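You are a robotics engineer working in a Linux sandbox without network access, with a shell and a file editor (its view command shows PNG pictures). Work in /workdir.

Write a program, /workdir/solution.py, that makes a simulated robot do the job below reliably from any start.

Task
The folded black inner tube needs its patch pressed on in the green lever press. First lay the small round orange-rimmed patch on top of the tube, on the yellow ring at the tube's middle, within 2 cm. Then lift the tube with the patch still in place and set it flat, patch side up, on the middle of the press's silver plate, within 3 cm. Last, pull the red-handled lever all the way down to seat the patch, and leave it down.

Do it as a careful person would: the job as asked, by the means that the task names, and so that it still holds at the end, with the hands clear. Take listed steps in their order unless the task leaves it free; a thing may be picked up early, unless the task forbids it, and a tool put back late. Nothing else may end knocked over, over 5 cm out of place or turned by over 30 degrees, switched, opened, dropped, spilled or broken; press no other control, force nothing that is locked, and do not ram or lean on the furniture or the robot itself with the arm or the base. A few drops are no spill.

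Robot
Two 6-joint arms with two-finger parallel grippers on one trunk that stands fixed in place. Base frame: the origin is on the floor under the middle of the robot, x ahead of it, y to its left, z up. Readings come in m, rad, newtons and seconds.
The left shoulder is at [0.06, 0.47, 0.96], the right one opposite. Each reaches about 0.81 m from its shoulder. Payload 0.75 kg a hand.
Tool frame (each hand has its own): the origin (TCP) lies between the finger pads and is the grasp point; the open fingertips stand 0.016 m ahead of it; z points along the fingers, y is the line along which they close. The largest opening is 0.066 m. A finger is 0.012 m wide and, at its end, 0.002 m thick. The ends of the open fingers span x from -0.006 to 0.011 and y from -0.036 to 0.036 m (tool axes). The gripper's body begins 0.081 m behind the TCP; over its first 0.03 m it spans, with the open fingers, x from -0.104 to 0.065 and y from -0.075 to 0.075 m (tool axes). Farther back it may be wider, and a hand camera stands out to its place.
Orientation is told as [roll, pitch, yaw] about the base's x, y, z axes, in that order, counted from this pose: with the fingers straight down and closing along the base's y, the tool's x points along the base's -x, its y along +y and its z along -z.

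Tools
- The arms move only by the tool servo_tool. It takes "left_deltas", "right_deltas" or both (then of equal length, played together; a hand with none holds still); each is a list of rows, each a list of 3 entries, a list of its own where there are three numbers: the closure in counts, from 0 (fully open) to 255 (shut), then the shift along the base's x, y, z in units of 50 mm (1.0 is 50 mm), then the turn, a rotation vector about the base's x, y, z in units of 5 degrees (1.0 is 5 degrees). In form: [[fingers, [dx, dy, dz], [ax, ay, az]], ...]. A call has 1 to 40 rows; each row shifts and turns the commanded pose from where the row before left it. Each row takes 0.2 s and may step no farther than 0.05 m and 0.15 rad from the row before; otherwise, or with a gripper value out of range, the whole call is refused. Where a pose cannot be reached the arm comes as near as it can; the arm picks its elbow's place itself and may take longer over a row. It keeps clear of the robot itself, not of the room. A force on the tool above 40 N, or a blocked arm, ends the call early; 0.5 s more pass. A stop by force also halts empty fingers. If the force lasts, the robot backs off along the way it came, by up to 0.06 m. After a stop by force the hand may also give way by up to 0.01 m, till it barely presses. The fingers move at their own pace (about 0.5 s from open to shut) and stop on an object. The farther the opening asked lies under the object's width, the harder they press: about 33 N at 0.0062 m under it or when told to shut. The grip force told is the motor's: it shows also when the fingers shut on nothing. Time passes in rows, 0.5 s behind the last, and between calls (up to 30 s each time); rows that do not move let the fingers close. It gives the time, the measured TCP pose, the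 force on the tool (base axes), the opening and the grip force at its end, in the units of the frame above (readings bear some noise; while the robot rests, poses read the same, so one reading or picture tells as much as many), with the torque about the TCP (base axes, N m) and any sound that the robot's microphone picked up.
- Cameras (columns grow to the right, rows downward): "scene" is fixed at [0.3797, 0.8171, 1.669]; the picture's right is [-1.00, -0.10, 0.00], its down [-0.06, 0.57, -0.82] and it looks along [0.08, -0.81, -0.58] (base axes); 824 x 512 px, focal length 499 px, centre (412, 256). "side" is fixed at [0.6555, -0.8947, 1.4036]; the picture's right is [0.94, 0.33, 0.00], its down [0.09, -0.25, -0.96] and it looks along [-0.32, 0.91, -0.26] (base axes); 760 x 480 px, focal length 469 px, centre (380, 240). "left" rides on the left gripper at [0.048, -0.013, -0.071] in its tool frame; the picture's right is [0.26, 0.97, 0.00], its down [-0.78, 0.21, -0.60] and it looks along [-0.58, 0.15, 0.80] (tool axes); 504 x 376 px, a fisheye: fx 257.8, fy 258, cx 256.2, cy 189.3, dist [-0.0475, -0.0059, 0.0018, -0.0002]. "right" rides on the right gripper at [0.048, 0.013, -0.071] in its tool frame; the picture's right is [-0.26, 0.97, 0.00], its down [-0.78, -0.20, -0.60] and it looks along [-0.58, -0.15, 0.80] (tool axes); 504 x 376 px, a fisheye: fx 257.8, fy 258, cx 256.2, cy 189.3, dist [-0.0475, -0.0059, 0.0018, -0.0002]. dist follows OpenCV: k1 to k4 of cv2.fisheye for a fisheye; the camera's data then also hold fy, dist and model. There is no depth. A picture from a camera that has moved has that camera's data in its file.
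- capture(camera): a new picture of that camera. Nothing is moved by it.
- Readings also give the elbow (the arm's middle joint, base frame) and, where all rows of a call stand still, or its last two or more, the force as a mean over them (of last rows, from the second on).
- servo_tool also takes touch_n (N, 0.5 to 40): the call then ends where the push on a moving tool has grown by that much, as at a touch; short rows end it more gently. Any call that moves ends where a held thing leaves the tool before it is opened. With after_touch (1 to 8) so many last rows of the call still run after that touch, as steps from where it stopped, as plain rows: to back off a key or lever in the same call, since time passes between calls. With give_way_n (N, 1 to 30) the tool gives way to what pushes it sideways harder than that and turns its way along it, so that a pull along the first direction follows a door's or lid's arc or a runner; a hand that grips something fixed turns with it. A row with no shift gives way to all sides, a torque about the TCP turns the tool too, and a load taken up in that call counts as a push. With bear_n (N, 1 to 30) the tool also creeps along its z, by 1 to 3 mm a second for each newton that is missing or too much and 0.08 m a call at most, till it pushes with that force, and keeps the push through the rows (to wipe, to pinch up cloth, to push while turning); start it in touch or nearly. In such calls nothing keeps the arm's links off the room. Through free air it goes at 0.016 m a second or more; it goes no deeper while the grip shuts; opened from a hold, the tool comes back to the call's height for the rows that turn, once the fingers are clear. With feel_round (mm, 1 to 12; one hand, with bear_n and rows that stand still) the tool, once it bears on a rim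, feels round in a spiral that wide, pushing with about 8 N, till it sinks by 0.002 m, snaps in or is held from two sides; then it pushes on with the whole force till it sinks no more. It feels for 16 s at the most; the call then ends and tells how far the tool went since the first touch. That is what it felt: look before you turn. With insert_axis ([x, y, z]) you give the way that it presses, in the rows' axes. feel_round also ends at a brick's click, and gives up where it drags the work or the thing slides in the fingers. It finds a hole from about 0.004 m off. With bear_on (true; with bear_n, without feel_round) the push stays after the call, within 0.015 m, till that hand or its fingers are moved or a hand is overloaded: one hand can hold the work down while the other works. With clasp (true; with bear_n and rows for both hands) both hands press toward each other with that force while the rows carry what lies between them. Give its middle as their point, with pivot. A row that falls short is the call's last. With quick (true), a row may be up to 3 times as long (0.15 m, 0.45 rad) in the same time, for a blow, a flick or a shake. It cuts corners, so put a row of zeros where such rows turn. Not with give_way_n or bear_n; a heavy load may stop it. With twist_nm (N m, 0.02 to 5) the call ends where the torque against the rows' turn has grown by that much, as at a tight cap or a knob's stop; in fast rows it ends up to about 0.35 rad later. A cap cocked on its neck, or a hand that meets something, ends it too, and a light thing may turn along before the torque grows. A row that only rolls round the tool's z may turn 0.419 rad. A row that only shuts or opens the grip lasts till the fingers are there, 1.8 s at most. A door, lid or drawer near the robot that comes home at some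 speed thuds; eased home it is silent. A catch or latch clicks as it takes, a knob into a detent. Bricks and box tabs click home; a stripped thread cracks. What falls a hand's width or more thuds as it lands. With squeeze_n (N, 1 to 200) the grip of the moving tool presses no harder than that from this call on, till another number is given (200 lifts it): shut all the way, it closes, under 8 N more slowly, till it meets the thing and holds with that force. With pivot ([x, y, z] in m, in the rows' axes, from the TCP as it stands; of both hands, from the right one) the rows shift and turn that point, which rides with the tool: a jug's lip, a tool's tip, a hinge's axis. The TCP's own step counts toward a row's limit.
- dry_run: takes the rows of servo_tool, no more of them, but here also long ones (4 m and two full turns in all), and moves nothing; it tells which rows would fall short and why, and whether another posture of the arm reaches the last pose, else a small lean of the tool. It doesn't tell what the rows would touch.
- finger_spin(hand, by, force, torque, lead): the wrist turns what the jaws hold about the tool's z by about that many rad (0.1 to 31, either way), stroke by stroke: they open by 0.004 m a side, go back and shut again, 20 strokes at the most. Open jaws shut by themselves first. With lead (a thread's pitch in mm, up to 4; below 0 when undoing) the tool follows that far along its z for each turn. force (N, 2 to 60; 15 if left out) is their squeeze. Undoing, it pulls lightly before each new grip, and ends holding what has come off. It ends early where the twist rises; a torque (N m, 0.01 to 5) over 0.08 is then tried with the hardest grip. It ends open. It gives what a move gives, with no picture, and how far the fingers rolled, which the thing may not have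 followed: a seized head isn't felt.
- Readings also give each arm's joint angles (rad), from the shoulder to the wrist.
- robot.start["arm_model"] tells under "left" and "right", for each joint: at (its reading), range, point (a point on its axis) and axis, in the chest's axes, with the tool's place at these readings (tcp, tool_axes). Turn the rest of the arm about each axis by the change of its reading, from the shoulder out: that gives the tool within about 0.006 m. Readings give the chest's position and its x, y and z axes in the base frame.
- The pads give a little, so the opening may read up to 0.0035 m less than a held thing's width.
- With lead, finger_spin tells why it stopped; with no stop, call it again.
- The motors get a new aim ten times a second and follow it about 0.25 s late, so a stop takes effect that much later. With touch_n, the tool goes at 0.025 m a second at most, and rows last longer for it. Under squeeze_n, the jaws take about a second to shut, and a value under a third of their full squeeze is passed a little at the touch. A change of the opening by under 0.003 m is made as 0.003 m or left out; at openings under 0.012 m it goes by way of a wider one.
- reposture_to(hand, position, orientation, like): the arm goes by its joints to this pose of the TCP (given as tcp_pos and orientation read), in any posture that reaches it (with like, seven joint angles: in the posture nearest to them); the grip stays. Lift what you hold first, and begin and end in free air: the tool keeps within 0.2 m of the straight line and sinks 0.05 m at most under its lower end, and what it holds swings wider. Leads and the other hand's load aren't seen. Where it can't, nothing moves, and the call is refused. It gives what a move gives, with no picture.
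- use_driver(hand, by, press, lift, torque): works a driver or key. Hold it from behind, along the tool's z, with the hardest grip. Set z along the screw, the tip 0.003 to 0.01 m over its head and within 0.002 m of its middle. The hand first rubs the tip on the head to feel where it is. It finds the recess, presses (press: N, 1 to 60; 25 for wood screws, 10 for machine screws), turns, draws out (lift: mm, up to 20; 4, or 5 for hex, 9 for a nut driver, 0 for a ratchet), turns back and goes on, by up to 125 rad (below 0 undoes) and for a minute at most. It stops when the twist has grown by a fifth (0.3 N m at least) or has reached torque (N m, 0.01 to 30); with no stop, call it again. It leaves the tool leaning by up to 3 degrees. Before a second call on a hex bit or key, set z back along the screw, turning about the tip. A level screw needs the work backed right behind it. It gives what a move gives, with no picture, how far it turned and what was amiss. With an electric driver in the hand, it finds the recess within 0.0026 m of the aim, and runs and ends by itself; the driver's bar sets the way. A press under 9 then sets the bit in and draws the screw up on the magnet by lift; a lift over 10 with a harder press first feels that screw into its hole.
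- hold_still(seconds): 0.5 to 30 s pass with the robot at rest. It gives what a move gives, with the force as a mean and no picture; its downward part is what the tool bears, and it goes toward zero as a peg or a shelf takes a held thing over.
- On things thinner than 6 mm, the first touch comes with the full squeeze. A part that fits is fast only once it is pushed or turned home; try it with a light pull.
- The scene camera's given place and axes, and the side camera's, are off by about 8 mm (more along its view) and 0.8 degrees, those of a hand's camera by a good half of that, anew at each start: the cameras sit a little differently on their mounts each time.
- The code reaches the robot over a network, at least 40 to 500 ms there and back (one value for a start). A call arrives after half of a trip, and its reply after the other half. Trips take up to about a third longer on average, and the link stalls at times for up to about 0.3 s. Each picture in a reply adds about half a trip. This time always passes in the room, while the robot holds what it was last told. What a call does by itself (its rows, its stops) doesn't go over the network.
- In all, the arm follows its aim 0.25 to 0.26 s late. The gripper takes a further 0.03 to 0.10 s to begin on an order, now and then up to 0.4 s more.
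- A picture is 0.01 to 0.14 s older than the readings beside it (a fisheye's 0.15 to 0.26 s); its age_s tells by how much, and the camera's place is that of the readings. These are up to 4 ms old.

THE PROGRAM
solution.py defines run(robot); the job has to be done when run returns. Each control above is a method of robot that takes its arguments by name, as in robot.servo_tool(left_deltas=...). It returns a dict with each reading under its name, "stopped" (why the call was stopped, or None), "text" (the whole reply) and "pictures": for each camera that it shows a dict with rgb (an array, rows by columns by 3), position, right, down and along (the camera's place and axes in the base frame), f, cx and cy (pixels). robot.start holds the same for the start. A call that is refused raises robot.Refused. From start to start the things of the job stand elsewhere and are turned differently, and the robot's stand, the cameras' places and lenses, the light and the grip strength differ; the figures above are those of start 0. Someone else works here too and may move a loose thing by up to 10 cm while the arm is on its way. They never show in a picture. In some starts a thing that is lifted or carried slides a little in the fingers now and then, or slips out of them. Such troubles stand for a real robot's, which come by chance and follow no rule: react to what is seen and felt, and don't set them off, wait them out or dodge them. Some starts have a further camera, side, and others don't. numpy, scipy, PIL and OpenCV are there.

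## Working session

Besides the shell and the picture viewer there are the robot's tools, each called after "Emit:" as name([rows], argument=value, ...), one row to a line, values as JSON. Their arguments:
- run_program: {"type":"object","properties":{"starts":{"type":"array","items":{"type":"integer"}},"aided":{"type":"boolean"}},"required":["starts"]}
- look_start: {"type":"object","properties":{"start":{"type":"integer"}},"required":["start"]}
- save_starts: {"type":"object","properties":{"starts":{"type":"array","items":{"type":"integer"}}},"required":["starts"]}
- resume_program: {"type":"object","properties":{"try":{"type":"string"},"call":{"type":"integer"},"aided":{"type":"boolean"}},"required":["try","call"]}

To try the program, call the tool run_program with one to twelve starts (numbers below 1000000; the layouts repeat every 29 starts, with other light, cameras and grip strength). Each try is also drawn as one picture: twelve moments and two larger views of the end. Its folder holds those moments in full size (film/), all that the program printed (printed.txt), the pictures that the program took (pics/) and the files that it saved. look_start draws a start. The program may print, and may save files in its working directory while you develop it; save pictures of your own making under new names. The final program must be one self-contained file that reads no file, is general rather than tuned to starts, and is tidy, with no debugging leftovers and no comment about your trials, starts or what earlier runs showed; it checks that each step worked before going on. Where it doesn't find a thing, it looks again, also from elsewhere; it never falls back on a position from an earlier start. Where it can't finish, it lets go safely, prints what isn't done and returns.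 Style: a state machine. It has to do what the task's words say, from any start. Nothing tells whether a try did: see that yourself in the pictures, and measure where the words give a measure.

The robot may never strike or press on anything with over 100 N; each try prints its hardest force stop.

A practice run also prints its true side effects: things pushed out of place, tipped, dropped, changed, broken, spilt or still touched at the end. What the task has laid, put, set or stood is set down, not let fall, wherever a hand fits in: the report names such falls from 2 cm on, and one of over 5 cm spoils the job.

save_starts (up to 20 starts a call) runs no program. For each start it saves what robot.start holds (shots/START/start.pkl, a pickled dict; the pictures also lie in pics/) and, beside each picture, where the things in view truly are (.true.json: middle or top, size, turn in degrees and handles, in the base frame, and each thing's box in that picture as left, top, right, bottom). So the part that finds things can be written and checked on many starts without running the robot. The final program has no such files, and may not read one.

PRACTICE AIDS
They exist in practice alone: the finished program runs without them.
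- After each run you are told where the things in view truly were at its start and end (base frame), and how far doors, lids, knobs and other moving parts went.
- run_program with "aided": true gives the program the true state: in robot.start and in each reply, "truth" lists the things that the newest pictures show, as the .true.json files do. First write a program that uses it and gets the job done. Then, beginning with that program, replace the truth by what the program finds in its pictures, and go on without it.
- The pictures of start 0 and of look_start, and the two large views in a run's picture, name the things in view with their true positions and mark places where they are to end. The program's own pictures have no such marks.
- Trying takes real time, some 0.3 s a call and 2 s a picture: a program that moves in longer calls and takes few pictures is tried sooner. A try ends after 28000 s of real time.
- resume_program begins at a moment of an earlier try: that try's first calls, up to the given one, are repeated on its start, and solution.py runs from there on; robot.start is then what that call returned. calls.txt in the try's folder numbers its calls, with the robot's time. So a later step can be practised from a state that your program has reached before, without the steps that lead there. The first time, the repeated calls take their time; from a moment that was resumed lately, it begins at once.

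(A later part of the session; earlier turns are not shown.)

```bash
cd /workdir && cat src/*.py > solution.py && cmp solution.py final_v2.py && echo same && wc -l src/*.py && cat src/10_head.py src/20_view.py
```

```text
same
  128 src/10_head.py
  275 src/20_view.py
  222 src/30_things.py
  192 src/40_arm.py
   66 src/45_clear.py
  152 src/50_world.py
  195 src/60_plan.py
  415 src/70_job.py
 1645 total
"""Lay a patch on an inner tube, set the tube in the lever press and pull the lever down.

The fixed cameras tell roughly where things are. Every grasp and every placing is then steered by the
hand's own camera, which is first calibrated against the fingertips that it sees.
"""
from collections import Counter
from contextlib import suppress
from dataclasses import dataclass, replace
from functools import cached_property
from itertools import product
from typing import Callable

import cv2
import numpy as np
from scipy.spatial.distance import cdist
from scipy.spatial.transform import Rotation

# ---------------------------------------------------------------- sizes of the things (m, rad)

BENCH_Z = 0.88
BENCH_X, BENCH_Y = (-0.14, 0.26), (-0.42, 0.18)      # in the press's frame: origin on the plate's middle
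PLATE_HALF, PLATE_RISE = 0.09, 0.02
HINGE = np.array([0.21, 0.0, 0.12])
HANDLE_UP = np.array([0.01, 0.0, 0.39])
HANDLE_RADIUS, HANDLE_HALF = 0.014, 0.05
LEVER_TRAVEL = np.radians(40)

PATCH_RADIUS, PATCH_RIM_TOP = 0.0217, 0.0015
PATCH_CORE, PATCH_TOP = 0.0156, 0.002

TUBE_HALF, TUBE_CORNER, TUBE_THICK = np.array([0.0997, 0.042]), 0.027, 0.008
RING_RADIUS, RING_TOP = 0.0268, 0.0004
VALVE = np.array([0.0803, 0.0, 0.0])                 # in the tube's frame: origin on the ring's middle
VALVE_RADIUS, VALVE_HEIGHT = 0.0035, 0.0263

TUB_RADIUS, TUB_HEIGHT = 0.036, 0.09

TIP = np.array([0.0097, 0.0, 0.016])                 # tool frame: between the fingertips' lower corners
FULL_OPENING = 0.066

UP = np.array([0.0, 0.0, 1.0])


# ---------------------------------------------------------------- geometry

def unit(v):
    return v / np.maximum(np.linalg.norm(v, axis=-1, keepdims=True), 1e-12)


def turn(rotvec):
    return Rotation.from_rotvec(rotvec).as_matrix()


def rotvec(rot):
    return Rotation.from_matrix(rot).as_rotvec()


def heading(angle):
    return np.array([np.cos(angle), np.sin(angle), 0.0])


def bearing(v):
    return np.arctan2(v[1], v[0])


def wrap(angle):
    return (angle + np.pi) % (2 * np.pi) - np.pi


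def flat(v):
    """Length of a vector's level part."""
    return float(np.hypot(v[0], v[1]))


@dataclass
class Pose:
    pos: np.ndarray
    rot: np.ndarray

    @staticmethod
    def level(pos, yaw=0.0):
        return Pose(np.array(pos, float), turn(yaw * UP))

    @property
    def yaw(self):
        return bearing(self.rot[:, 0])

    @property
    def normal(self):
        return self.rot[:, 2]

    @property
    def tilt(self):
        return float(np.arccos(np.clip(self.rot[2, 2], -1, 1)))

    def at(self, local):
        return self.pos + np.asarray(local, float) @ self.rot.T

    def local(self, points):
        return (np.asarray(points, float) - self.pos) @ self.rot

    def moved(self, step):
        """Shifted by step[:3] and turned about its own origin by step[3:], both in the base's axes."""
        return Pose(self.pos + step[:3], turn(step[3:]) @ self.rot)

    def plus(self, shift):
        return Pose(self.pos + shift, self.rot)

    def step_to(self, other):
        return np.r_[other.pos - self.pos, rotvec(other.rot @ self.rot.T)]

    def toward(self, other, share):
        return self.moved(share * self.step_to(other))

    def swung(self, pivot, spin):
        """Turned by a rotation matrix about a point."""
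        return Pose(pivot + spin @ (self.pos - pivot), spin @ self.rot)

    def shifted(self, local, yaw=0.0):
        return Pose(self.at(local), self.rot @ turn(yaw * UP))

    def __matmul__(self, other):
        return Pose(self.at(other.pos), self.rot @ other.rot)

    def inverse(self):
        return Pose(-self.pos @ self.rot, self.rot.T)


# ---------------------------------------------------------------- pictures and pose fitting

EDGE_BIAS = 4.0      # px that a fit counts for each point's error, since the points of an edge err together


class View:
    """A picture with its camera. `mount` corrects the camera's place; `blind` marks useless pixels."""

    def __init__(self, picture, mount=None):
        self.picture = picture
        self.rgb = np.asarray(picture["rgb"], np.float32)
        axes = np.array([picture["right"], picture["down"], picture["along"]], float).T
        self.camera = Pose(np.array(picture["position"], float), Rotation.from_matrix(axes).as_matrix())
        if mount is not None:
            self.camera = self.camera @ mount
        self.fisheye = picture.get("model") == "fisheye"
        self.blind = np.zeros(self.rgb.shape[:2], np.float32)
        if self.fisheye:
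            rows, cols = np.indices(self.blind.shape)
            self.blind[np.hypot(cols - picture["cx"], rows - picture["cy"]) > picture["f"]] = 1

    def project(self, points):
        p, q = self.picture, self.camera.local(points)
        if self.fisheye:
            r = np.maximum(np.hypot(q[..., 0], q[..., 1]), 1e-9)
            angle = np.minimum(np.arctan2(r, q[..., 2]), 1.7)
            k = p["dist"]
            scale = angle * np.polyval([k[3], k[2], k[1], k[0], 1.0], angle ** 2) / r
        else:
            scale = 1 / np.maximum(q[..., 2], 1e-3)
        return np.stack([p["cx"] + p["f"] * scale * q[..., 0], p["cy"] + p.get("fy", p["f"]) * scale * q[..., 1]], -1)

    def pixels_per_metre(self, point):
        return self.picture["f"] / np.linalg.norm(point - self.camera.pos)

    def onto(self, point, height):
        """Where the line of sight to a point meets a level plane."""
        sight = point - self.camera.pos
        return self.camera.pos + sight * (height - self.camera.pos[2]) / sight[2]

    def facing(self, point):
        """The plane through a point that faces the camera; its x is level."""
        sight = unit(point - self.camera.pos)
        across = unit(np.cross(sight, UP))
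        return Pose(point, np.c_[across, np.cross(sight, across), sight])

    def hide(self, points, margin):
        """Mark what lies behind the hull of these points, with a margin in pixels."""
        hull = cv2.convexHull(np.clip(self.project(points), -2000, 2000).astype(np.int32))
        cv2.fillConvexPoly(self.blind, hull, 1.0)
        cv2.polylines(self.blind, [hull], True, 1.0, 2 * margin)

    @staticmethod
    def sample(image, uv, outside=0.0):
        grid = np.clip(uv, -3000, 3000).astype(np.float32).reshape(len(uv), -1, 2)
        values = cv2.remap(image, grid[..., 0], grid[..., 1], cv2.INTER_LINEAR, borderValue=outside)
        return values.reshape(uv.shape[:-1])

    def sees(self, uv):
        return self.sample(self.blind, uv, 1.0) < 0.1

    @cached_property
    def shades(self):
        """Pictures in which one colour each stands out, scaled so that a clear edge is worth about 1."""
        r, g, b = cv2.GaussianBlur(self.rgb, (0, 0), 0.6).transpose(2, 0, 1)
        total = r + g + b + 45
        light, green, yellow = np.sqrt(total / 3) / 3, 25 * (2 * g - r - b) / total, (g - b - np.abs(r - g)) / 45
        return {
            "light": light,
            "green": green,
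            "ground": light + 0.2 * green,
            "orange": (r - g) / 55,
            "yellow": yellow,
            "pale yellow": yellow + (g - np.abs(r - g)) / 200,       # also where glare bleaches it
            "brass": 5 * (r - b) / total,
            "red": 4 * (r - np.maximum(g, b)) / total,
            "blue": 8 * (b - np.maximum(r, g)) / total,
        }

    def plan(self, shade, plane, reach, cell):
        """One shade as seen from above a plane: the cells' places in that plane, values and validity."""
        steps = np.arange(-reach, reach + cell / 2, cell)
        x, y = np.meshgrid(steps, steps, indexing="ij")
        places = np.stack([x, y, np.zeros_like(x)], -1)
        uv = self.project(plane.at(places))
        return places, self.sample(self.shades[shade], uv), self.sees(uv).astype(np.float32)


@dataclass
class Edge:
    """Points of an outline in a thing's frame. `kind` tells how the shade behaves across it:
    "high" or "low" inside, "any" for a step either way, or "line" for a thin bright line."""
    name: str
    points: np.ndarray
    along: np.ndarray
    outward: np.ndarray
    shade: str
    kind: str
    weight: float = 1.0


def circle(name, radius, z, shade, kind, count=48, weight=1.0):
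    angles = np.linspace(0, 2 * np.pi, count, endpoint=False)
    outward = np.stack([np.cos(angles), np.sin(angles), np.zeros(count)], -1)
    return Edge(name, radius * outward + z * UP, np.cross(UP, outward), outward, shade, kind, weight)


def segment(name, a, b, outward, shade, kind, count, weight=1.0):
    a, b = np.asarray(a, float), np.asarray(b, float)
    points = a + ((np.arange(count) + 0.5) / count)[:, None] * (b - a)
    return Edge(name, points, np.tile(unit(b - a), (count, 1)), np.tile(outward, (count, 1)), shade, kind, weight)


def polygon(name, corners, shade, kind, spacing, weight=1.0):
    """The sides of a level polygon whose corners run anticlockwise."""
    corners = np.c_[corners, np.zeros(len(corners))]
    sides = [segment(name, a, b, np.cross(unit(b - a), UP), shade, kind, max(1, round(flat(b - a) / spacing)))
             for a, b in zip(corners, np.roll(corners, -1, 0))]
    return Edge(name, *(np.vstack([getattr(s, part) for s in sides]) for part in ("points", "along", "outward")),
                shade, kind, weight)


def with_wall(edge, eye, depth):
    """The silhouette of a slab: its lower edge wherever the side wall faces the eye."""
    facing = np.sum((eye - edge.points) * edge.outward, -1) > 0
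    return replace(edge, points=edge.points - depth * facing[:, None] * UP)


def cylinder(name, foot, height, radius, eye, shade, count):
    """The silhouette of a cylinder that stands on `foot` along z."""
    toward = unit((eye - foot) * [1, 1, 0])
    side = np.cross(UP, toward)
    edges = [segment(name, foot + s * radius * side + 0.1 * height * UP, foot + s * radius * side + 0.9 * height * UP,
                     s * side, shade, "high", count) for s in (-1, 1)]
    angles = np.linspace(-0.6, 0.6, count // 2)[:, None]
    for z, way in ((0.0, -UP), (height, UP)):
        face_shows = (eye - foot - z * UP) @ way > 0
        radial = (np.cos(angles) * toward + np.sin(angles) * side) * (-1 if face_shows else 1)
        edges.append(Edge(name, foot + z * UP + radius * radial, np.cross(UP, radial), np.tile(way, (len(radial), 1)),
                          shade, "high"))
    return edges


def trace(view, pose, edge, reach):
    """Seek an edge across its expected place: pixels, normals, offsets, and which were visible and found."""
    uv = view.project(pose.at(edge.points))
    along = unit(view.project(pose.at(edge.points + 1e-4 * edge.along)) - uv)
    normal = np.stack([-along[:, 1], along[:, 0]], -1)
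    normal *= np.sign(np.sum(normal * (view.project(pose.at(edge.points + 1e-4 * edge.outward)) - uv), -1))[:, None]
    gap = 4
    if edge.kind == "line":
        gap = int(np.clip(0.006 * view.pixels_per_metre(pose.pos), 4, 14))
    steps = 0.5 * np.arange(-int(2 * reach) - gap, int(2 * reach) + gap + 1)
    probe = uv[:, None] + steps[:, None] * normal[:, None]
    profile = np.mean([view.sample(view.shades[edge.shade], probe + s * along[:, None]) for s in (-1, 0, 1)], 0)
    profile = cv2.GaussianBlur(profile, (0, 0), gap / 4, sigmaY=0.01)
    before, here, after = profile[:, :-2 * gap], profile[:, gap:-gap], profile[:, 2 * gap:]
    response = {"high": before - after, "low": after - before, "any": np.abs(after - before),
                "line": here - (before + after) / 2}[edge.kind]
    clear = view.sees(probe)
    clear = clear[:, :-2 * gap] & clear[:, 2 * gap:]
    steps = steps[gap:-gap]
    liking = response * clear * (1 - 0.4 * (steps / reach) ** 2)
    rows, best = np.arange(len(uv)), np.clip(liking.argmax(1), 1, len(steps) - 2)
    left, peak, right = (response[rows, best + i] for i in (-1, 0, 1))
    offset = steps[best] + 0.5 * np.clip(0.5 * (right - left) / np.maximum(2 * peak - left - right, 1e-6), -1, 1)
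    visible = clear[:, len(steps) // 2]
    return uv, normal, offset, visible, visible & clear[rows, best] & (peak > 0.18)


@dataclass
class Fit:
    pose: Pose
    doubt: np.ndarray       # covariance of a step from that pose
    shown: dict = None      # share of each named outline that is in view
    found: dict = None      # share of each named outline that lies on an edge in the picture

    def share(self, name):
        """How much of the part in view agrees with the picture."""
        return self.found[name] / max(self.shown[name], 0.15)


def fit_pose(view, start, model, slack, reaches, likely=None):
    """Move a model's outlines from `start` onto the picture's edges.
    `slack` is how far each of the six values may be off the `likely` pose, which is the start if left out."""
    pose, likely = start, likely or start
    prior = np.diag(1 / np.square(slack))
    for reach in reaches:
        edges = model(pose.local(view.camera.pos))
        traces = [trace(view, pose, edge, reach) for edge in edges]
        uv, normal, offset, _, found = (np.concatenate(part) for part in zip(*traces))
        points = np.vstack([edge.points for edge in edges])
        weights = found * np.concatenate([np.full(len(edge.points), edge.weight) for edge in edges])
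        target = np.sum(uv * normal, -1) + offset

        def miss(candidate):
            return target - np.sum(view.project(candidate.at(points)) * normal, -1)

        for scale in (reach, reach / 2, reach / 4, reach / 4):
            error = miss(pose)
            slope = np.stack([(error - miss(pose.moved(1e-5 * axis))) / 1e-5 for axis in np.eye(6)], -1)
            trust = weights / (1 + (error / scale) ** 2) ** 2 / max(1.0, reach / 3) ** 2
            doubt = np.linalg.inv(slope.T @ (trust[:, None] * slope) + prior)
            pose = pose.moved(doubt @ (slope.T @ (trust * error) + prior @ pose.step_to(likely)))
    close = max(1.6, 0.001 * view.pixels_per_metre(pose.pos))
    shown, agreed = {}, {}
    for edge in model(pose.local(view.camera.pos)):
        _, _, offset, visible, found = trace(view, pose, edge, 2 * close + 1)
        shown.setdefault(edge.name, []).extend(visible)
        agreed.setdefault(edge.name, []).extend(found & (np.abs(offset) < close))
    shown, agreed = ({name: np.mean(flags) for name, flags in part.items()} for part in (shown, agreed))
    return Fit(pose, EDGE_BIAS ** 2 * doubt, shown, agreed)


def island_pose(view, guess, shade, outline, spread):
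    """By a random search round `guess`, the pose with least of a shade inside an outline and most around it."""
    depths = np.array([0.004, 0.012, 0.025])[:, None, None]
    points = np.vstack([*(outline.points - depths * outline.outward), *(outline.points + depths * outline.outward)])

    def score(steps):
        uv = view.project(guess.pos + steps[:, None, :3] + points @ (turn(steps[:, 3:]) @ guess.rot).transpose(0, 2, 1))
        (inner, outer), clear = np.hsplit(view.sample(view.shades[shade], uv), 2), np.hsplit(view.sees(uv), 2)
        contrast = np.mean(np.clip(outer - inner, -0.8, 0.8) * clear[0] * clear[1], 1)
        return contrast - 0.002 * np.sum((steps / spread) ** 2, 1)

    random = np.random.default_rng(0)
    steps = random.normal(size=(2000, 6)) * spread
    for _ in range(8):
        best = steps[np.argsort(-score(steps))[:24]]
        a, b, c = best[random.integers(len(best), size=(3, 300))]
        steps = np.vstack([best, a + 0.5 * (b - c) + 0.04 * random.normal(size=a.shape) * spread])
    return guess.moved(best[0])


def band_mean(values, valid, cell, inner, outer):
    """Round each cell of a plan, the mean over a ring-shaped band, and the share of it that is valid."""
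    n = int(np.ceil(outer / cell))
    distance = cell * np.hypot(*np.meshgrid(np.arange(-n, n + 1), np.arange(-n, n + 1)))
    kernel = ((distance >= inner) & (distance <= outer)).astype(np.float32)
    kernel /= kernel.sum()
    share = cv2.filter2D(valid, -1, kernel, borderType=cv2.BORDER_CONSTANT)
    return cv2.filter2D(values * valid, -1, kernel, borderType=cv2.BORDER_CONSTANT) / np.maximum(share, 0.35), share


def peaks(places, score, reach, window, least):
    """The places of a plan's local maxima within `reach`, best first."""
    tops = (score >= cv2.dilate(score, np.ones((window, window)))) & (score > least)
    tops &= np.abs(places).max(-1) <= reach
    return places[tops][np.argsort(-score[tops])]


def ring_places(view, shade, plane, reach, inner, outer, count):
    """The places in a plane that look most like a ring of this shade and about this size."""
    cell = 0.002
    places, values, valid = view.plan(shade, plane, reach + 1.6 * outer, cell)
    values = np.clip(values, -0.3, 1.0)
    score = np.zeros_like(values)
    for k in (0.8, 1.0, 1.25):
        ring, share = band_mean(values, valid, cell, k * inner, k * outer)
        core, _ = band_mean(values, valid, cell, 0, 0.75 * k * inner)
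        around, _ = band_mean(values, valid, cell, 1.2 * k * outer, 1.5 * k * outer)
        score = np.maximum(score, (ring - np.maximum(core, around)) * (share > 0.3))
    return peaks(places, score, reach, 15, 0.04)[:count]


def blob_places(view, shade, plane, reach, count):
    """The places in a plane behind which a spot of this shade, some centimetres wide, shows."""
    cell = 0.004
    places, values, valid = view.plan(shade, plane, reach + 0.1, cell)
    values = np.clip(values, 0, 1)
    core, share = band_mean(values, valid, cell, 0, 0.03)
    around, _ = band_mean(values, valid, cell, 0.08, 0.1)
    return peaks(places, (core - 2 * around) * (share > 0.5), reach, 25, 0.15)[:count]
```

```bash
cd /workdir && cat src/30_things.py && cat t_br.py && cat nv.py && cat lib.py
```

```text
# ---------------------------------------------------------------- finding the things

def patch_model(eye):
    rim = with_wall(circle("rim", PATCH_RADIUS, PATCH_RIM_TOP, "orange", "high"), eye, 0.0006)
    return [rim, circle("core", PATCH_CORE, PATCH_TOP, "light", "low", 32)]


def tube_corners():
    quarters = [(TUBE_HALF - TUBE_CORNER) * signs + TUBE_CORNER * heading(np.radians(90 * i + angle))[:2]
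                for i, signs in enumerate([(1, 1), (-1, 1), (-1, -1), (1, -1)]) for angle in (0, 30, 60, 90)]
    return np.array(quarters)


TUBE_OUTLINE = polygon("outline", tube_corners(), "ground", "low", 0.007, 0.4)


def tube_model(eye):
    return [with_wall(TUBE_OUTLINE, eye, TUBE_THICK), circle("ring", RING_RADIUS, RING_TOP, "pale yellow", "line"),
            *cylinder("valve", VALVE, VALVE_HEIGHT, VALVE_RADIUS, eye, "brass", 8)]


PLATE_CORNERS = PLATE_HALF * np.array([[1, 1, 0], [-1, 1, 0], [-1, -1, 0], [1, -1, 0]])
PLATE_OUTLINE = polygon("outline", PLATE_CORNERS[:, :2], "light", "any", 0.012)
PLATE_SIDES = [segment(name, a, b, unit(a + b), "green", "low", 20, 0.5)
               for name, a, b in zip(("left", "front", "right", "back"), PLATE_CORNERS, np.roll(PLATE_CORNERS, -1, 0))]


def plate_model(eye):
    """The plate's top is the one thing on the press that is not green."""
    return [PLATE_OUTLINE, *PLATE_SIDES]


def lever_turn(angle):
    return turn([0.0, -angle, 0.0])


def handle_at(angle):
    """The handle's middle and its direction away from the hinge, in the press's frame."""
    arm = lever_turn(angle) @ (HANDLE_UP - HINGE)
    return HINGE + arm, unit(arm)


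def lever_angle_of(spoke):
    """How far down the lever is when its handle lies this way from the hinge, in the press's axes."""
    top = HANDLE_UP - HINGE
    return np.arctan2(top[2], -top[0]) - np.arctan2(spoke[2], -spoke[0])


def handle_model(eye):
    """The red handle: origin in its middle, z away from the hinge. Glare takes the colour from its very sides."""
    edges = cylinder("sides", -HANDLE_HALF * UP, 2 * HANDLE_HALF, HANDLE_RADIUS - 0.001, eye, "red", 14)
    return edges[:2] + [replace(edge, name="ends") for edge in edges[2:]]


def finger_model(opening):
    """The outlines of both fingertips, in the tool's frame."""
    edges = []
    for side in (-1, 1):
        y = side * opening / 2
        lower, upper = TIP + [0, y, 0], np.array([-0.0004, y, TIP[2]])
        edges += [segment("tips", lower, upper, UP, "light", "low", 10),
                  segment("backs", lower, [0.0115, y + side * 0.009, 0.002], [1, side, 0], "light", "low", 14, 0.5),
                  segment("fronts", upper, [-0.008, y + side * 0.0025, 0.002], [-1, -side, 0], "light", "low", 14, 0.3)]
    return lambda eye: edges


def finger_hulls(opening):
    """Corners that enclose each finger, in the tool's frame."""
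    corners = np.array([[0.0097, 0, 0.016], [-0.0004, 0, 0.016], [0.0115, 0.009, 0.002], [-0.008, 0, 0.002],
                        [0.016, 0.030, -0.028], [0.018, 0.045, -0.04], [-0.026, 0, -0.03], [-0.04, 0, -0.06],
                        [-0.04, 0.04, -0.06], [0.016, 0.04, -0.06]])
    return [(corners + [0, opening / 2, 0]) * [1, side, 1] for side in (-1, 1)]


def fingertip_offset(view, tool, opening):
    """Where the fingers are seen, as a pose near `tool`; None if they do not stand out."""
    model = finger_model(opening)
    edges = model(None)
    points, outward = (np.vstack([getattr(edge, part) for edge in edges]) for part in ("points", "outward"))
    steps = np.arange(-0.012, 0.0121, 0.0015)
    shifts = np.stack(np.meshgrid(steps, steps, steps[::2]), -1).reshape(-1, 1, 3)
    inside, outside = (view.sample(view.shades["light"], view.project(tool.at(points + shifts + d * unit(outward))))
                       for d in (-0.0012, 0.0012))
    start = tool.shifted(shifts[np.clip(outside - inside, -1, 0.8).mean(1).argmax(), 0])
    fit = fit_pose(view, start, model, [0.01] * 3 + [0.002] * 3, (6, 4, 3, 3))
    return fit.pose if min(fit.found["tips"], fit.found["backs"]) > 0.75 else None


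def slack_for(view):
    """How far a level thing may seem to be off: a fixed camera is true, a hand's camera leans with the arm."""
    if view.fisheye:
        return [0.03, 0.03, 0.02, 0.06, 0.06, 0.3]
    return [0.03, 0.03, 0.0005, 0.005, 0.005, 0.3]


def reaches_for(view, pose, error):
    first = np.clip(error * view.pixels_per_metre(pose.pos), 3, 24)
    return [max(first * share, 2.5) for share in (1, 0.8, 0.5, 0.3, 0.15, 0.1)]


def find_patch(view, guess, reach):
    """The fit of the patch's underside near `guess`, or None."""
    best, best_score = None, 0.0
    for place in ring_places(view, "orange", guess, reach, PATCH_CORE, PATCH_RADIUS, 3):
        start = guess.shifted(place)
        fit = fit_pose(view, start, patch_model, slack_for(view)[:5] + [1e-4], reaches_for(view, start, 0.006))
        score = fit.found["rim"] + fit.found["core"]
        if (min(fit.share("rim"), fit.share("core")) > 0.6 and score > max(best_score, 0.9)
                and abs(guess.local(fit.pose.pos)[2]) < 0.06):
            best, best_score = fit, score
    return best


def tube_yaw(view, middle):
    """The way the tube's length runs through a ring at `middle`, judged by its dark outline."""
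    outline = TUBE_OUTLINE
    yaws = np.linspace(0, np.pi, 36, endpoint=False)
    contrast = []
    for yaw in yaws:
        pose = middle.shifted([0, 0, 0], yaw)
        inner, outer = (view.project(pose.at(outline.points + d * outline.outward)) for d in (-0.012, 0.014))
        step = view.sample(view.shades["light"], outer) - view.sample(view.shades["light"], inner)
        contrast.append(np.mean(np.clip(step, -0.5, 0.8) * view.sees(inner) * view.sees(outer)))
    return yaws[np.argmax(contrast)]


def find_tube(view, guess, reach):
    """The fit of the tube's top near `guess`, with x toward the valve, or None."""
    starts = [(guess, 0.004), (guess, 0.012)]
    for shade, count in (("yellow", 3), ("pale yellow", 1)):
        for place in ring_places(view, shade, guess, reach, RING_RADIUS - 0.004, RING_RADIUS + 0.004, count):
            yaw = tube_yaw(view, guess.shifted(place))
            starts += [(guess.shifted(place, yaw + way), 0.012) for way in (0.0, np.pi)]
    best, best_score = None, 0.0
    for start, error in starts:
        fit = fit_pose(view, start, tube_model, slack_for(view), reaches_for(view, start, error))
        score = fit.found["outline"] + fit.found["ring"] + 0.3 * fit.found["valve"]
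        score += 0.05 * np.cos(fit.pose.yaw - guess.yaw)
        agrees = np.median([fit.share(name) for name in fit.found]) > 0.45
        needed = ("outline",) if min(fit.share("outline"), fit.share("valve")) > 0.6 else ("outline", "ring")
        clashes = any(fit.found[name] < 0.3 * fit.shown[name] - 0.03 for name in needed)
        if agrees and not clashes and score > max(best_score, 0.55) and abs(guess.local(fit.pose.pos)[2]) < 0.06:
            best, best_score = fit, score
    return best


class TubeWatch:
    """How the tube's middle looked as the fingers closed on the valve. It moves in view if the tube slides."""
    REACH, CELL = 0.065, 0.0005

    def __init__(self, view, tool, tube):
        window = view.facing(tube.pos)
        self.hold, self.window = tool.inverse() @ tube, tool.inverse() @ window
        self.response = window.rot[:, :2].T @ np.c_[np.cross(UP, tube.pos - tube.at(VALVE)), -VALVE[0] * UP]
        places, warmth, _ = view.plan("brass", window, self.REACH, self.CELL)
        self.look = warmth[np.ix_(np.abs(places[:, 0, 0]) < 0.032, np.abs(places[0, :, 1]) < 0.008)]

    def level_hold(self, view, tool):
        """The tube's pose in the tool's frame, as it may have swung about the valve; None if it sags."""
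        _, warmth, _ = view.plan("brass", tool @ self.window, self.REACH, self.CELL)
        match = cv2.matchTemplate(warmth, self.look, cv2.TM_CCOEFF_NORMED)
        best = np.unravel_index(match.argmax(), match.shape)
        swing, sag = np.linalg.pinv(self.response) @ (self.CELL * (best - (np.array(match.shape) - 1) / 2))
        if match[best] < 0.65 or abs(sag) > np.radians(5):
            return None
        return self.hold.shifted(VALVE, swing).shifted(-VALVE)


def find_plate(view, guess, reach, swing=0.08):
    """The fit of the plate's top within about `reach` and `swing` of `guess`, or None."""
    spread = np.array([reach, reach, *slack_for(view)[2:5], swing]) / 2
    start = island_pose(view, guess, "green", PLATE_OUTLINE, spread)
    fit = fit_pose(view, start, plate_model, spread, reaches_for(view, start, 0.004), guess)
    left, front, right, back = (fit.found[side.name] for side in PLATE_SIDES)
    shown = sum(fit.shown[side.name] for side in PLATE_SIDES)
    by_colour = min(left + right, front + back) > 0.3 and left + front + right + back > 0.6 * shown
    by_shape = not view.fisheye and fit.found["outline"] > 0.85          # for a bench bleached by the light
    return fit if by_colour or by_shape else None


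def handle_pose(press, angle):
    middle, direction = handle_at(angle)
    return press @ Pose(middle, np.c_[np.cross([0, 1, 0], direction), [0, 1, 0], direction])


def find_handle(view, guess, reach):
    """The pose of the red handle near `guess`, or None."""
    facing = view.facing(guess.pos)
    for place in blob_places(view, "red", facing, reach, 3):
        starts = [Pose(facing.at(place), guess.rot).shifted(along * UP) for along in (0.0, -0.02, 0.02)]
        fits = [fit_pose(view, start, handle_model, [0.02] * 3 + [0.06] * 3, reaches_for(view, start, 0.02))
                for start in starts]
        best = max(fits, key=lambda fit: fit.found["sides"] + fit.found["ends"])
        if best.found["sides"] + best.found["ends"] > 1.0 and best.found["sides"] > 0.3:
            return best.pose
    return None


def lever_angle_in(view, press):
    """How far down the lever is, by the lowest place along its arc where the handle shows. None if it does not."""
    fits = (find_handle(view, handle_pose(press, angle), 0.04) for angle in np.linspace(LEVER_TRAVEL, 0, 5))
    return next((lever_angle_of(press.local(fit.pos) - HINGE) for fit in fits if fit is not None), None)


def find_press(view):
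    """The press's frame, sought before the robot: a raised red handle with the plate beneath it. None if not seen."""
    area = Pose.level([0.55, 0.1, BENCH_Z + PLATE_RISE])
    beneath_red = blob_places(view, "red", area.plus(HANDLE_UP[2] * UP), 0.45, 5)
    guesses = [(area.shifted(place - [HANDLE_UP[0], 0, 0]), 0.04) for place in beneath_red] + [(area, 0.3)]
    for guess, reach in guesses:
        plate = find_plate(view, guess, reach, 0.6)
        if plate is not None and len(blob_places(view, "red", view.facing(plate.pose.at(HANDLE_UP)), 0.05, 1)):
            return plate.pose
    return None


def find_tub(view, guess, reach):
    """The foot of the blue-lidded tub near `guess`, or None."""
    band = guess.plus((TUB_HEIGHT - 0.012) * UP)
    return next((Fit(guess.shifted(place), np.eye(6)) for place in blob_places(view, "blue", band, reach, 1)), None)


from nv import *
k=0
for n in notes('042_start951298','patch'):
    v=n['view']; g=n['guess']
    if not v.fisheye or n['ok'] or g is None or n['idx']>175: continue
    o=[]
    for place in ring_places(v,"orange",g,0.14,PATCH_CORE,PATCH_RADIUS,3):
        s=g.shifted(place); f=fit_pose(v,s,patch_model,slack_for(v)[:5]+[1e-4],reaches_for(v,s,0.006))
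        o.append('%s %s'%(np.round(place[:2]*1e3).astype(int),fs(f)))
    print(n['idx'],' ; '.join(o))
from dbg import *
import glob,sys
def notes(run,name=None):
    d=glob.glob(f'/workdir/runs/{run}*')[0]
    L=pickle.load(open(d+'/log.pkl','rb')); N=pickle.load(open(d+'/notes.pkl','rb'))
    T={}
    for idx,nm,ok,guess,cam,cam2,res,blind in N:
        if name and nm!=name: continue
        r=L[idx][2]
        if not r.get('pictures'): continue
        pic=list(r['pictures'].values())[0]
        v=View(pic); v.camera=Pose(*cam); v.blind=np.unpackbits(blind)[:v.blind.size].reshape(v.blind.shape).astype(np.float32)
        T={}
        for n,k,rr in L[:idx+1]:
            for t in rr.get('truth') or []: T[t['name']]=t
        yield dict(idx=idx,name=nm,ok=ok,guess=guess and Pose(*guess),view=v,cam2=Pose(*cam2),res=res and Pose(*res),T=T,cam=list(r['pictures'])[0])
def full(v,items,label='',k=1.0):
    im=np.asarray(v.picture['rgb']).copy()
    im[v.blind>0]=(im[v.blind>0]*0.6+np.array([0,0,60])).astype(np.uint8)
    im=cv2.resize(im,None,fx=k,fy=k,interpolation=cv2.INTER_CUBIC)
    for pose,model,col in items:
        if pose is None or pose is False: continue
        for e in model(pose.local(v.camera.pos)):
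            uv,n,off,vis,f=trace(v,pose,e,3.4)
            for p,o,vv,ff in zip(uv,off,vis,f):
                q=np.clip(p*k,-999,3000)
                cv2.circle(im,(int(q[0]),int(q[1])),1,col or ((0,255,0) if ff and abs(o)<1.6 else (255,0,255) if vv else (0,0,255)),-1)
    if v.fisheye: im=im[::-1,::-1].copy()
    cv2.putText(im,label,(3,14),0,.5,(0,255,255),2); return im
if __name__=='__main__':
    M={'press':plate_model,'tube':tube_model,'patch':patch_model}
    run,name=sys.argv[1:3]; lo,hi=(int(a) for a in sys.argv[3:5]); ims=[]
    for n in notes(run,name):
        if not(lo<=n['idx']<=hi) or not n['view'].fisheye: continue
        v=n['view']; g=n['guess']
        if g is not None and n['ok']: g=Pose(*(lambda p:(p.pos,p.rot))(n['cam2']@v.camera.inverse()@g))
        v.camera=n['cam2']
        ims.append(full(v,[(g,M[name],(255,255,0)),(n['res'],M[name],None)],'%d %s'%(n['idx'],n['ok'])))
    print(len(ims)); show(ims[:16],4)
import glob as _g
exec(compile(''.join(open(f).read() for f in sorted(_g.glob('/workdir/src/*.py'))),'/workdir/_all.py','exec'))
open('/workdir/_all.py','w').write(''.join(open(f).read() for f in sorted(_g.glob('/workdir/src/*.py'))))
```

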